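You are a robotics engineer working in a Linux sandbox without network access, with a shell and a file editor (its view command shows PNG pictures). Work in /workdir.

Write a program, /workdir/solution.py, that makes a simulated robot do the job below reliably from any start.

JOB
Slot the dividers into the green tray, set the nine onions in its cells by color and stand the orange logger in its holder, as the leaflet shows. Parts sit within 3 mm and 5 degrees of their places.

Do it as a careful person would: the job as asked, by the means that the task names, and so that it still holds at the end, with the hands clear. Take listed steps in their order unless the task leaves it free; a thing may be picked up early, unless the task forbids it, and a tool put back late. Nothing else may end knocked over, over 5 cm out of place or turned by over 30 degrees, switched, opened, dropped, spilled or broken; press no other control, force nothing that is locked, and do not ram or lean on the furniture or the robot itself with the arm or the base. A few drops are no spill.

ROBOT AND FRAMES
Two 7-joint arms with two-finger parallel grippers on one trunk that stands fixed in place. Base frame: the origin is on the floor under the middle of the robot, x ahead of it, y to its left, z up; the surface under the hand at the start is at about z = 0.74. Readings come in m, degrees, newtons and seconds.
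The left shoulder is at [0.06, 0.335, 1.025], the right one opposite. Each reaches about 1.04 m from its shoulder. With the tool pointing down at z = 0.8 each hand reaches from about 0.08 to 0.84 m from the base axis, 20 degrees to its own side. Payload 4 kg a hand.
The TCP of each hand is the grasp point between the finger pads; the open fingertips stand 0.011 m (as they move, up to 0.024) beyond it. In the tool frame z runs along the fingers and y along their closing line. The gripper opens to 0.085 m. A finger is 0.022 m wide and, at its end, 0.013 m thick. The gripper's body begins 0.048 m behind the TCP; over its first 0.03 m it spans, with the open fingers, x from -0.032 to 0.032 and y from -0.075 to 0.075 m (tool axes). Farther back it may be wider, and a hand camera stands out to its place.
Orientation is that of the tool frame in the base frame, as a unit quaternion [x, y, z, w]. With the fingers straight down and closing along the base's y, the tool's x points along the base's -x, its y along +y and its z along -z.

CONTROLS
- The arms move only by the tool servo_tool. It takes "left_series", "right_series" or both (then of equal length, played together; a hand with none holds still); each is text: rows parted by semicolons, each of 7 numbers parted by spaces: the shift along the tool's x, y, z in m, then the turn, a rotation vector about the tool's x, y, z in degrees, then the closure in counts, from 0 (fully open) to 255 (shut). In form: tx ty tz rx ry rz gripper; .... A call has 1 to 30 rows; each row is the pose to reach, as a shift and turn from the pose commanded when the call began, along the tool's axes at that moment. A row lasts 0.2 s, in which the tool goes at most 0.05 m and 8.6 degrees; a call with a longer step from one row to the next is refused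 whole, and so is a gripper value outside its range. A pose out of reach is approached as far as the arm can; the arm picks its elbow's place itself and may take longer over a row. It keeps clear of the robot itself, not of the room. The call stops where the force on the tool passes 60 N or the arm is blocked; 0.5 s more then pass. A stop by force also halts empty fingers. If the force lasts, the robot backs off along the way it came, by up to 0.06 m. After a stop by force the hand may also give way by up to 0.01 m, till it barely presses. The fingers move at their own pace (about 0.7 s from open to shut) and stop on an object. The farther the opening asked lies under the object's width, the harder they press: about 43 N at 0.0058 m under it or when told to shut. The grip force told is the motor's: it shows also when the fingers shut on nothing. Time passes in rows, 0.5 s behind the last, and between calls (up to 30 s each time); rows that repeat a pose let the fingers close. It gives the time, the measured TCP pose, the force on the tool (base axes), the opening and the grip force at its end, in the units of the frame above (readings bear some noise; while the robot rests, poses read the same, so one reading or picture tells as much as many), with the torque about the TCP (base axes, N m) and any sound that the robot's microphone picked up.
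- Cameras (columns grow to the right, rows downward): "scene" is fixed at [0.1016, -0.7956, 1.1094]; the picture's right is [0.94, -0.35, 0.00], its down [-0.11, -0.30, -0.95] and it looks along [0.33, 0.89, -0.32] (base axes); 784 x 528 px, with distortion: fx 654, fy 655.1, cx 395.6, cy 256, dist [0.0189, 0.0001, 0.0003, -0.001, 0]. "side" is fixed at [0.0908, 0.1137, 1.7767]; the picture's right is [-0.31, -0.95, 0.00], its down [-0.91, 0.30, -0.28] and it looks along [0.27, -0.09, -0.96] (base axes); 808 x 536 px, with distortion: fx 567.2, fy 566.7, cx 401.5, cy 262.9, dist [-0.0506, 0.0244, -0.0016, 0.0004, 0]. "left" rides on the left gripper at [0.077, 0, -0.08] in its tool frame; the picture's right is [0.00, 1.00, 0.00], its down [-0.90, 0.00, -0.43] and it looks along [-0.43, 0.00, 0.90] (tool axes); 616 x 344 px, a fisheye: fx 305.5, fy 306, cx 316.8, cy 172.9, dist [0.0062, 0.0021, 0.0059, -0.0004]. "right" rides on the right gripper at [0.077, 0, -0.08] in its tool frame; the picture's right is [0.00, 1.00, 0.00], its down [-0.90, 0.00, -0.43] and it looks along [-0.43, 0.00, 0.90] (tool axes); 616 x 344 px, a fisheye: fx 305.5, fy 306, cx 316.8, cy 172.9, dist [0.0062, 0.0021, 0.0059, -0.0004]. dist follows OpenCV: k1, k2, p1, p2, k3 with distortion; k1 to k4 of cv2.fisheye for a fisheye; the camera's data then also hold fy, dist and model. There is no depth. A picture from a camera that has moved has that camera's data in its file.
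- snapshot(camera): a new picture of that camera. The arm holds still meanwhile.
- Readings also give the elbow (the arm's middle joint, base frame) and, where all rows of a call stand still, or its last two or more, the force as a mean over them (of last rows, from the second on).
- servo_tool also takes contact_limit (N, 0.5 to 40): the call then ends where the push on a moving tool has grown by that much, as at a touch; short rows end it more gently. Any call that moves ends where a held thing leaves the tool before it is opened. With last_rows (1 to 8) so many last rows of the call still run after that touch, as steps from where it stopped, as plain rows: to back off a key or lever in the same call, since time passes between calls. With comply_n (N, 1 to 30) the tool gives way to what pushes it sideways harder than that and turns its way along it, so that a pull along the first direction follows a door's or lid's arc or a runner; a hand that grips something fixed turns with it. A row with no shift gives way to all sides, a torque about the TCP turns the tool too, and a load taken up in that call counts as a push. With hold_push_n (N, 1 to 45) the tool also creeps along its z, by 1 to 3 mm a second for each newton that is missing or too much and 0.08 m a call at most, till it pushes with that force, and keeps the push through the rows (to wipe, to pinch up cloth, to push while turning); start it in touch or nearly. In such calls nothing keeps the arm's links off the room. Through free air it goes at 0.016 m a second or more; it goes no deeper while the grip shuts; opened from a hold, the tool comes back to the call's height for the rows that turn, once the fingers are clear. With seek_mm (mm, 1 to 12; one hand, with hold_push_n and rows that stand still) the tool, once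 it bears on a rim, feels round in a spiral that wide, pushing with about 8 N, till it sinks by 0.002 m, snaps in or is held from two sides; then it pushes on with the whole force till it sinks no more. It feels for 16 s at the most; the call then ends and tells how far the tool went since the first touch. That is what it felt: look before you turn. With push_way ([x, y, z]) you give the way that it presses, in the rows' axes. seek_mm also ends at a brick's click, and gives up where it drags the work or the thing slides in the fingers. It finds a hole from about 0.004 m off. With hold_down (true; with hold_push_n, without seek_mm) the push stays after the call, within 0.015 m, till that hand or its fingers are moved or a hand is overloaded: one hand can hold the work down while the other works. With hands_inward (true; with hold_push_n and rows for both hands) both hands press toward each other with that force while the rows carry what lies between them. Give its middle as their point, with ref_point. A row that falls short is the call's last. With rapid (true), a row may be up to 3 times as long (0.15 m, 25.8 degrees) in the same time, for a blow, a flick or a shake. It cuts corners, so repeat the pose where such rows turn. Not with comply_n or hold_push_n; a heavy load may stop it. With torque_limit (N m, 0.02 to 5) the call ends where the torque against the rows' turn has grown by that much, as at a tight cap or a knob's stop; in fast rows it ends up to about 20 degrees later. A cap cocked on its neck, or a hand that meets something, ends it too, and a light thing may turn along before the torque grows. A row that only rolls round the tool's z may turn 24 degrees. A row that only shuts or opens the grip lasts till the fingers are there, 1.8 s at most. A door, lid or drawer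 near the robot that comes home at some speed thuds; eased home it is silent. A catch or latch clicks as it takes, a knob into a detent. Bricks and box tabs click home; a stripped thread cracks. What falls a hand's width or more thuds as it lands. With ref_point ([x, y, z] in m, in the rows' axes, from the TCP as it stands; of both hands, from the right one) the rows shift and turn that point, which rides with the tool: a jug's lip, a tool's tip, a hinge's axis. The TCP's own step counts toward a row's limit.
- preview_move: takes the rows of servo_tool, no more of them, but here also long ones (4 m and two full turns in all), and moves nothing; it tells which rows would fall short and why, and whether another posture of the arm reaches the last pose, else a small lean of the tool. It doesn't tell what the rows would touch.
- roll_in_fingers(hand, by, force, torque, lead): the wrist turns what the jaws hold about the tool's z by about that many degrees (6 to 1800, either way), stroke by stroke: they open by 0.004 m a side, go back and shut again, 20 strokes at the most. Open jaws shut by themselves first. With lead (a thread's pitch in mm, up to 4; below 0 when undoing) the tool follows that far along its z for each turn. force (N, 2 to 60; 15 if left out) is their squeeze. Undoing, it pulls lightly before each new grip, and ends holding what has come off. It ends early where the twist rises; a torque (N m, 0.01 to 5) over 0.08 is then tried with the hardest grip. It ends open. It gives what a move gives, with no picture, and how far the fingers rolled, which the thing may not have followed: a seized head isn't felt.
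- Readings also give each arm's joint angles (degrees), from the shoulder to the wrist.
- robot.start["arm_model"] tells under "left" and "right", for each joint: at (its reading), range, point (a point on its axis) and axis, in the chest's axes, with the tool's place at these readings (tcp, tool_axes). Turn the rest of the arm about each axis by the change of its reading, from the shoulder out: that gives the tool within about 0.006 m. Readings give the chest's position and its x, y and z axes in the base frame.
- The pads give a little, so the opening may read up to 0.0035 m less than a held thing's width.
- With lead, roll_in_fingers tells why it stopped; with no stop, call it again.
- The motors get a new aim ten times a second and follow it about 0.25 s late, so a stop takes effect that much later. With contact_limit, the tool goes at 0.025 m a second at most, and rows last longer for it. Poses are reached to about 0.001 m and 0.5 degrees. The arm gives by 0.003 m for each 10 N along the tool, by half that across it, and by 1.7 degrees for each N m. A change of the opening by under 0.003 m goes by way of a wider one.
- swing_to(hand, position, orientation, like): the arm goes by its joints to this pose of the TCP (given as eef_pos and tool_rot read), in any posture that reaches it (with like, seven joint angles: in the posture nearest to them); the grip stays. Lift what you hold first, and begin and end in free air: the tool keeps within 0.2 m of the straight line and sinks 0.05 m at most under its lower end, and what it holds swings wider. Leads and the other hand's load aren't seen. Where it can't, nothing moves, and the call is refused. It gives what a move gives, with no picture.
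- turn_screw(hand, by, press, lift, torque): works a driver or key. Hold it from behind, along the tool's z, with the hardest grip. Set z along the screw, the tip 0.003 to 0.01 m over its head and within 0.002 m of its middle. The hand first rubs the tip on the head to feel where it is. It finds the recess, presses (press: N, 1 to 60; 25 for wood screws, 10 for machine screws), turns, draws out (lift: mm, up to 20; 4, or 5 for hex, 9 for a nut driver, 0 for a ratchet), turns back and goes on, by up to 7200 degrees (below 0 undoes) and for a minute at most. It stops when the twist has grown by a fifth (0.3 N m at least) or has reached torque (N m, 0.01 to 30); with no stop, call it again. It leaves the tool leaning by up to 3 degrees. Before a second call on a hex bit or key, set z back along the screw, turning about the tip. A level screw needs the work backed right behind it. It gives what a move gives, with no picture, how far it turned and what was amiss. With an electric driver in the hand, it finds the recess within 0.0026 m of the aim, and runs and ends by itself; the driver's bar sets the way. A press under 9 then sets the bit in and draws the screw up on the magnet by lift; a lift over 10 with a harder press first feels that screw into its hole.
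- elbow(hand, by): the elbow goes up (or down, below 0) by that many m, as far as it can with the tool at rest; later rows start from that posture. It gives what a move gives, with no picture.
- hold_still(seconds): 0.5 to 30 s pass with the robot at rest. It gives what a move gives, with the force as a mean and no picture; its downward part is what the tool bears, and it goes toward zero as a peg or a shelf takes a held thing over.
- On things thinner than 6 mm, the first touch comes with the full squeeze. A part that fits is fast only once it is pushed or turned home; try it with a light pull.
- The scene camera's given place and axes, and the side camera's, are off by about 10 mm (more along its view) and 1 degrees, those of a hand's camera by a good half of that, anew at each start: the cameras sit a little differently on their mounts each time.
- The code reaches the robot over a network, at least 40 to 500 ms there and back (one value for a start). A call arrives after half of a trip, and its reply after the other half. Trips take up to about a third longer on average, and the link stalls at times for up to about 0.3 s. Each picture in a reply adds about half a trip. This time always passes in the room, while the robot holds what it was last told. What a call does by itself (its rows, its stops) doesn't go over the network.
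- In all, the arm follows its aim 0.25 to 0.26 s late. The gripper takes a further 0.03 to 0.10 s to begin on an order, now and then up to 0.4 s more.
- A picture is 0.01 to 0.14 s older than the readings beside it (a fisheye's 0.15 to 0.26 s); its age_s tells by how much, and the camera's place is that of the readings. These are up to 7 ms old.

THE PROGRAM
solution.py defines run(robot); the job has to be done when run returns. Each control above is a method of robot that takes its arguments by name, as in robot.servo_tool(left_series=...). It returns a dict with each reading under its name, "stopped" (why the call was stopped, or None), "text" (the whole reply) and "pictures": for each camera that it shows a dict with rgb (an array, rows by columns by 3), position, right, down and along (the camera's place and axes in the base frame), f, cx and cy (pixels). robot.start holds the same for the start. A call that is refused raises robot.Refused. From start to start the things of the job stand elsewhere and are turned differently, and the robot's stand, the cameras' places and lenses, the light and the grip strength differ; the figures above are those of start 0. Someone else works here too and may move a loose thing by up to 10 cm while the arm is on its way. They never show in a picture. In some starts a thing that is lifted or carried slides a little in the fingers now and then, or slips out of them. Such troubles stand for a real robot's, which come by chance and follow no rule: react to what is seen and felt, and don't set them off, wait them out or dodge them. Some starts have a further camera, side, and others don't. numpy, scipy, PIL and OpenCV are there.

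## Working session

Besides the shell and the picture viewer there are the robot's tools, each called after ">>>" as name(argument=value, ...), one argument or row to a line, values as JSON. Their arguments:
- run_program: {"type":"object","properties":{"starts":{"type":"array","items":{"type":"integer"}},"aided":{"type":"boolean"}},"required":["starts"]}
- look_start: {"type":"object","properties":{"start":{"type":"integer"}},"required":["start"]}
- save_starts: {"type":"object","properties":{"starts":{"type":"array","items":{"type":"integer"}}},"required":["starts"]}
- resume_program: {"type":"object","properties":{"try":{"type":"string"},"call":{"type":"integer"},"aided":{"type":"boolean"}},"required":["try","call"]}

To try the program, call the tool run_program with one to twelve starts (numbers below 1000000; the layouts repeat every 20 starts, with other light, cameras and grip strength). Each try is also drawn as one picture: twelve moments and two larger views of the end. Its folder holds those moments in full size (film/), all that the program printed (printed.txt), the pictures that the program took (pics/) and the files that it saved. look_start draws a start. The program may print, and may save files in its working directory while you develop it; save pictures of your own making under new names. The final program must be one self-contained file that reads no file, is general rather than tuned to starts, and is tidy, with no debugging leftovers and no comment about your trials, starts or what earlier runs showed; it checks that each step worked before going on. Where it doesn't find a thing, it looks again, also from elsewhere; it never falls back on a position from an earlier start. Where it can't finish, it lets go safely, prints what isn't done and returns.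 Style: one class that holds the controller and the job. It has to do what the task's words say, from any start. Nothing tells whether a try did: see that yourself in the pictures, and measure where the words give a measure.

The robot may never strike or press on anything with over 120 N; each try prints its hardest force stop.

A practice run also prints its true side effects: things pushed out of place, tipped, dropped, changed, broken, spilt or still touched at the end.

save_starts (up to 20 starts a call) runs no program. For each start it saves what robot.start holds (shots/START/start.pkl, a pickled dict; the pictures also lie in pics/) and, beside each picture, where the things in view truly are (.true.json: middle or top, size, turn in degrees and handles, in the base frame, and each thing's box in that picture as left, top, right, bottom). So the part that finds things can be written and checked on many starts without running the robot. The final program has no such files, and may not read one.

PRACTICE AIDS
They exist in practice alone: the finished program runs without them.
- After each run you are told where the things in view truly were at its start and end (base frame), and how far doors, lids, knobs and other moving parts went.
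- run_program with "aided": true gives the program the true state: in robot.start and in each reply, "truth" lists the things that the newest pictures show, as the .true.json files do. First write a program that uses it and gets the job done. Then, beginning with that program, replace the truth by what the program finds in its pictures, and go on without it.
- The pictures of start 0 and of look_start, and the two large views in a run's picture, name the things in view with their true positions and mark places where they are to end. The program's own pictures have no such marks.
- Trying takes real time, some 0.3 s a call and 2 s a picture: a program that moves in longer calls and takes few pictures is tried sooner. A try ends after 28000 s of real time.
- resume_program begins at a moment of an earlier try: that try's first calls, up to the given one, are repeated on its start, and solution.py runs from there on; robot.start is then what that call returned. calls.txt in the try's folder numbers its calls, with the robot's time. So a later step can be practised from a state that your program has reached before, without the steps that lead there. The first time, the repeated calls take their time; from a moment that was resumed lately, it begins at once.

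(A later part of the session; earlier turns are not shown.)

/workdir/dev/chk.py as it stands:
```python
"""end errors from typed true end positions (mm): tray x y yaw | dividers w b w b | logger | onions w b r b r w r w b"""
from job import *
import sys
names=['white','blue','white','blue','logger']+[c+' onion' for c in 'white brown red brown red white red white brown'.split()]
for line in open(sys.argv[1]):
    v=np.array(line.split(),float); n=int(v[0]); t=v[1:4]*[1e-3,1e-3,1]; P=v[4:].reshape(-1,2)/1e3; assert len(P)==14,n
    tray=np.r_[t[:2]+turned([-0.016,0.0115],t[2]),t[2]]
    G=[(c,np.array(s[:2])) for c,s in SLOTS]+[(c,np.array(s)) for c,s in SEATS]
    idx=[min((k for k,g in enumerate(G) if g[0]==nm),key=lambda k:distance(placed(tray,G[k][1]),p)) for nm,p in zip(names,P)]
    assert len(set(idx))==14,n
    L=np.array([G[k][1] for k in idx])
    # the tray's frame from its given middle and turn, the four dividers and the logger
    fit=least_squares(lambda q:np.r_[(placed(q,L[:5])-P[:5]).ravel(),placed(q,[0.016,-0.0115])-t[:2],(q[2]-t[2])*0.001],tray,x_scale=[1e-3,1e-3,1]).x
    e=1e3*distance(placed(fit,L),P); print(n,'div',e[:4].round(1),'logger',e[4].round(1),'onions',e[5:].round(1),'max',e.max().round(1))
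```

```bash
cd /workdir/dev; cat > end54.txt <<'EOF'
1940 401 104 88  426 87 391 128 353 89 388 48  314 228  315 90 464 87 389 89 319 171 314 9 461 6 466 166 393 168 387 8
1961 385 68 -90  434 84 396 44 360 84 397 123  474 -54  470 84 471 2 321 4 322 84 395 85 396 3 470 164 322 165 397 164
1983 355 127 -94  403 139 364 102 330 144 369 182  436 -1  362 63 293 147 445 217 435 56 288 66 440 135 366 141 298 226 371 222
2004 374 115 174  393 140 349 107 385 66 429 99  243 39  381 30 396 176 459 20 468 95 388 102 476 168 316 184 309 112 300 38
2026 368 177 -87  415 195 381 154 341 191 376 233  464 60  451 196 306 190 447 276 373 274 309 110 384 115 377 194 301 269 457 118
2047 542 108 -87  590 126 554 84 516 122 550 165  638 -9  473 201 478 120 623 208 631 48 551 124 557 44 482 41 626 128 547 206
2068 433 114 -90  482 130 444 90 407 130 445 169  523 -9  370 211 372 130 519 208 519 49 445 130 518 128 368 50 444 50 446 210
2089 406 112 -171  429 67 383 98 418 140 463 110  299 5  435 31 503 117 513 41 412 178 334 164 343 91 424 104 492 189 354 19
EOF
OMP_NUM_THREADS=1 python3 chk.py end54.txt; OMP_NUM_THREADS=1 python3 chk.py end53.txt; ls ../runs/054_start2068; for d in ../runs/054_*; do echo == $d; cat $d/printed.txt; done
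```

```text
1940 div [0.4 0.5 0.6 0.3] logger 0.3 onions [0.4 1.2 1.  1.7 1.4 0.1 0.4 1.4 0.2] max 1.7
1961 div [0.5 0.3 0.4 0.9] logger 0.9 onions [0.9 1.7 1.1 0.8 1.9 0.9 1.4 1.3 0.2] max 1.9
1983 div [0.7 0.  0.4 0.4] logger 0.2 onions [1.2 0.2 1.  1.1 1.2 1.9 1.1 0.7 1.1] max 1.9
2004 div [0.5 0.1 0.  0.6] logger 0.3 onions [0.8 0.8 1.8 0.8 1.2 0.3 1.5 0.8 1.5] max 1.8
2026 div [0.4 0.9 0.5 0.3] logger 0.5 onions [1.7 1.7 1.5 1.2 0.6 2.2 1.4 1.  0.9] max 2.2
2047 div [0.6 0.7 0.7 0.8] logger 0.6 onions [1.6 0.9 0.7 0.6 1.5 0.7 0.7 0.4 2.2] max 2.2
2068 div [0.6 0.4 0.6 0.8] logger 0.4 onions [1.3 1.5 1.3 0.9 0.5 1.5 2.1 0.3 1.1] max 2.1
2089 div [0.1 0.9 0.3 0.3] logger 0.3 onions [0.7 1.4 1.7 1.2 1.2 1.4 0.7 0.7 1.5] max 1.7
1710 div [0.8 0.7 0.5 0.3] logger 0.2 onions [0.4 0.7 2.4 0.4 0.9 0.4 0.2 0.5 0.9] max 2.4
1731 div [0.4 0.7 0.4 0.6] logger 0.7 onions [0.6 1.8 1.2 1.7 0.7 0.3 1.5 0.6 0.8] max 1.8
1752 div [0.8 0.2 0.6 0.2] logger 1.1 onions [0.5 0.5 1.3 1.1 1.4 1.2 1.5 1.3 0.5] max 1.5
1773 div [0.7 0.5 0.2 0.3] logger 1.2 onions [0.3 1.1 0.3 1.3 1.1 0.2 1.1 1.2 0.8] max 1.3
1794 div [0.2 0.7 0.6 0.1] logger 0.3 onions [1.5 1.3 1.1 0.8 1.1 0.9 0.4 1.1 0.3] max 1.5
1815 div [0.8 0.3 0.4 0.2] logger 0.2 onions [1.6 0.4 1.7 0.2 1.6 1.3 1.6 0.8 0.5] max 1.7
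1836 div [0.5 0.2 0.8 0.2] logger 1.1 onions [0.6 0.6 1.  2.2 1.6 1.6 1.  1.  0.6] max 2.2
1857 div [0.7 0.5 0.5 0.4] logger 0.6 onions [1.8 1.  2.  0.8 0.3 1.7 0.9 1.8 0.7] max 2.0
1878 div [0.2 0.3 0.2 0.6] logger 0.5 onions [0.8 1.6 0.4 0.3 1.  0.3 1.8 0.9 1. ] max 1.8
1899 div [0.3 0.2 0.4 0.9] logger 0.9 onions [0.1 0.8 1.9 1.4 1.3 1.7 0.8 0.8 0.9] max 1.9
1905 div [0.1 0.4 0.4 0.4] logger 0.3 onions [0.4 1.  1.3 1.9 1.1 0.5 0.8 1.8 0.5] max 1.9
1922 div [0.  0.2 0.1 0.1] logger 0.6 onions [1.  0.8 0.6 0.8 2.9 1.2 0.1 1.3 0.8] max 2.9
calls.txt
film
film.png
pics
printed.txt
solution.py
== ../runs/054_start1940
A step failed: the white divider would not go into its slot.
A step failed: the red onion is off its place.
A step failed: the brown onion is off its place.
A step failed: the white onion is off its place.
== ../runs/054_start1961
A step failed: the brown onion is off its place.
A step failed: the brown onion is off its place.
A step failed: the fingers met something above the brown onion.
A step failed: the fingers met something above the brown onion.
== ../runs/054_start1983
== ../runs/054_start2004
== ../runs/054_start2026
A step failed: the white onion is off its place.
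== ../runs/054_start2047
A step failed: the blue divider slipped out of the fingers.
A step failed: the blue divider slipped out of the fingers.
A step failed: the blue divider slipped out of the fingers.
A step failed: the red onion is off its place.
== ../runs/054_start2068
A step failed: the brown onion is off its place.
A step failed: the fingers met something above the brown onion.
A step failed: the white onion is off its place.
A step failed: the red onion is off its place.
A step failed: the red onion is off its place.
A step failed: the brown onion is off its place.
A step failed: the fingers met something above the brown onion.
A step failed: the fingers met something above the brown onion.
== ../runs/054_start2089
```

View /workdir/runs/054_start2068/film.png

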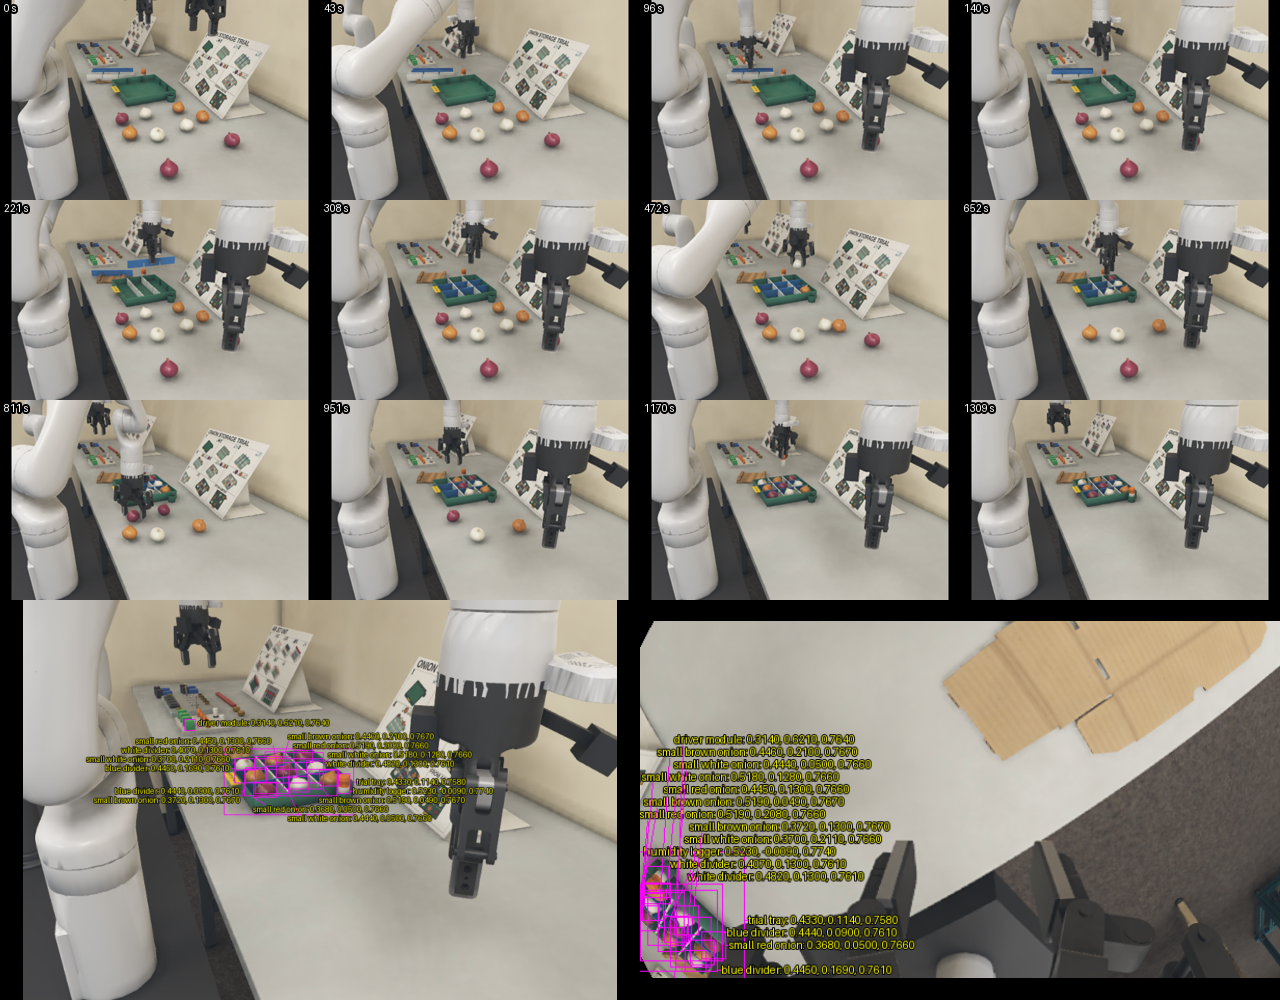

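```bash
cd /workdir; wc -l solution.py; python3 -m py_compile solution.py && echo compiles; grep -nE '^(import|from|class|def) ' solution.py | head -80; echo ---; grep -nEi 'open\(|pickle|truth|imwrite|np\.load|np\.save|debug|trial|earlier run|start [0-9]' solution.py; echo ---; grep -n 'print(' solution.py; for d in runs/053_* runs/054_*; do cmp -s $d/solution.py solution.py || echo differs $d; done; echo ---; for d in runs/053_* runs/054_*; do sed "s|^|$(basename $d) |" $d/printed.txt; done | awk '{$2="";$3="";$4=""; print}' | sort | uniq -c
```

```text
1655 solution.py
compiles
7:import contextlib
8:import itertools
9:from types import SimpleNamespace
11:import cv2
12:import numpy as np
13:from scipy.ndimage import gaussian_filter1d
14:from scipy.optimize import least_squares, minimize
15:from scipy.spatial import ConvexHull
16:from scipy.spatial.transform import Rotation
98:def wrap(angle, period=360.0):
102:def heading(yaw):
106:def bearing(vector):
110:def turned(points, yaw):
115:def placed(place, points):
120:def nested(place, inner):
125:def relative(place, points):
130:def raised(points, height):
135:def unit(vectors):
139:def grid(xs, ys):
143:def distance(a, b):
147:def thing_at(name, spot, level, radius=None, lying=None):
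159:def fingertip(gap):
164:def finger_outline(gap):
170:def make_view(picture, tcp, tool, gap, mount, cast):
198:def aim(view, mount):
204:def project(view, points):
212:def sight_lines(view, pixels):
220:def to_plane(view, pixels, height):
226:def sample(image, pixels):
233:def sees(view, points):
237:def tint(rgb):
243:def coloured(view, colour):
259:def share(view, colour, points):
265:def patch(x, y, half_x, half_y):
270:def border(half_x, half_y, half_width):
275:def match(views, pattern, yaws, middle=TABLE_MIDDLE, span=(0.5, 0.85), cell=0.004):
300:def search_tray(views, yaws=range(0, 360, 4)):
309:def search_rack(views):
317:def search_leaflet(views):
328:def fit_leaflet(views, guess):
345:def hide_leaflet(view, leaflet):
355:def strongest_step(image, pixels, normals, window, signed=True):
366:def tray_outline(view, tray):
380:def tray_edges(view, tray, window):
395:def fit_tray(views, tray, mount=None):
424:def locate_tray(views, guess):
433:def divider_signal(view, colour):
438:def stocked_slots(view, rack, colour, least):
446:def measure_divider(view, guess, colour, floor):
478:def divider_miss(view, slot, colour):
491:def hide_slots(view, places, top):
497:def search_stray_divider(views, colour, flat, middle, yaws, levels):
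515:def on_face(pose, half_length, half_width, points):
520:def fit_stray_divider(views, guess, colour, width):
550:def top_side(view, face, colour):
560:def ball_rim(view, centres, radius, count):
572:def roundness(view, centres, blur):
584:def fit_onion(view, guess, level):
615:def find_onions(view, level):
630:def fit_cap(view, centre):
658:def find_upright_loggers(view, level):
674:def find_fallen_loggers(view, level):
691:def tool_axes(yaw, pitch):
697:def pose_of(position, axes):
702:def at_height(pose, height):
706:def upright(pose):
711:def steps(start, goal, shift, turn=ROW_TURN):
717:def paced(path, shift):
728:def box_gap(place, half, points):
734:def held_balls(name, offset):
741:def hand_for(spot):
745:def cheapest(options):
749:def counts(gap):
753:class Job:
1654:def run(robot):
---
---
1623:                print('A step failed: %s.' % fault)
1637:                print('Not done: the %s at %.0f, %.0f mm in the tray; %s.' % (name, 1000 * x, 1000 * y, fault))
1639:            print('Not done: the dividers are not all home; %s.' % unpressed)
1646:            print('Not done: the dividers are not all in, and the onions and the logger are not set; %s.' % fault)
1651:            print('Not done: the hands are not clear; %s.' % fault)
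---
      1 053_start1731    the brown onion could not be set down on the table.
      1 053_start1731    the brown onion is off its place.
      1 053_start1752    the white onion is off its place.
      1 053_start1773    the white divider slipped out of the fingers.
      1 053_start1773    the white onion is off its place.
      1 053_start1794    the blue divider would not go into its slot.
      1 053_start1836    the brown onion is off its place.
      1 053_start1857    the white divider slipped out of the fingers.
      1 053_start1878    the white onion is off its place.
      1 053_start1905    the red onion is off its place.
      1 053_start1922    the brown onion is off its place.
      1 054_start1940    the brown onion is off its place.
      1 054_start1940    the red onion is off its place.
      1 054_start1940    the white divider would not go into its slot.
      1 054_start1940    the white onion is off its place.
      2 054_start1961    the brown onion is off its place.
      2 054_start1961    the fingers met something above the brown onion.
      1 054_start2026    the white onion is off its place.
      3 054_start2047    the blue divider slipped out of the fingers.
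      1 054_start2047    the red onion is off its place.
      2 054_start2068    the brown onion is off its place.
      3 054_start2068    the fingers met something above the brown onion.
      2 054_start2068    the red onion is off its place.
      1 054_start2068    the white onion is off its place.
```

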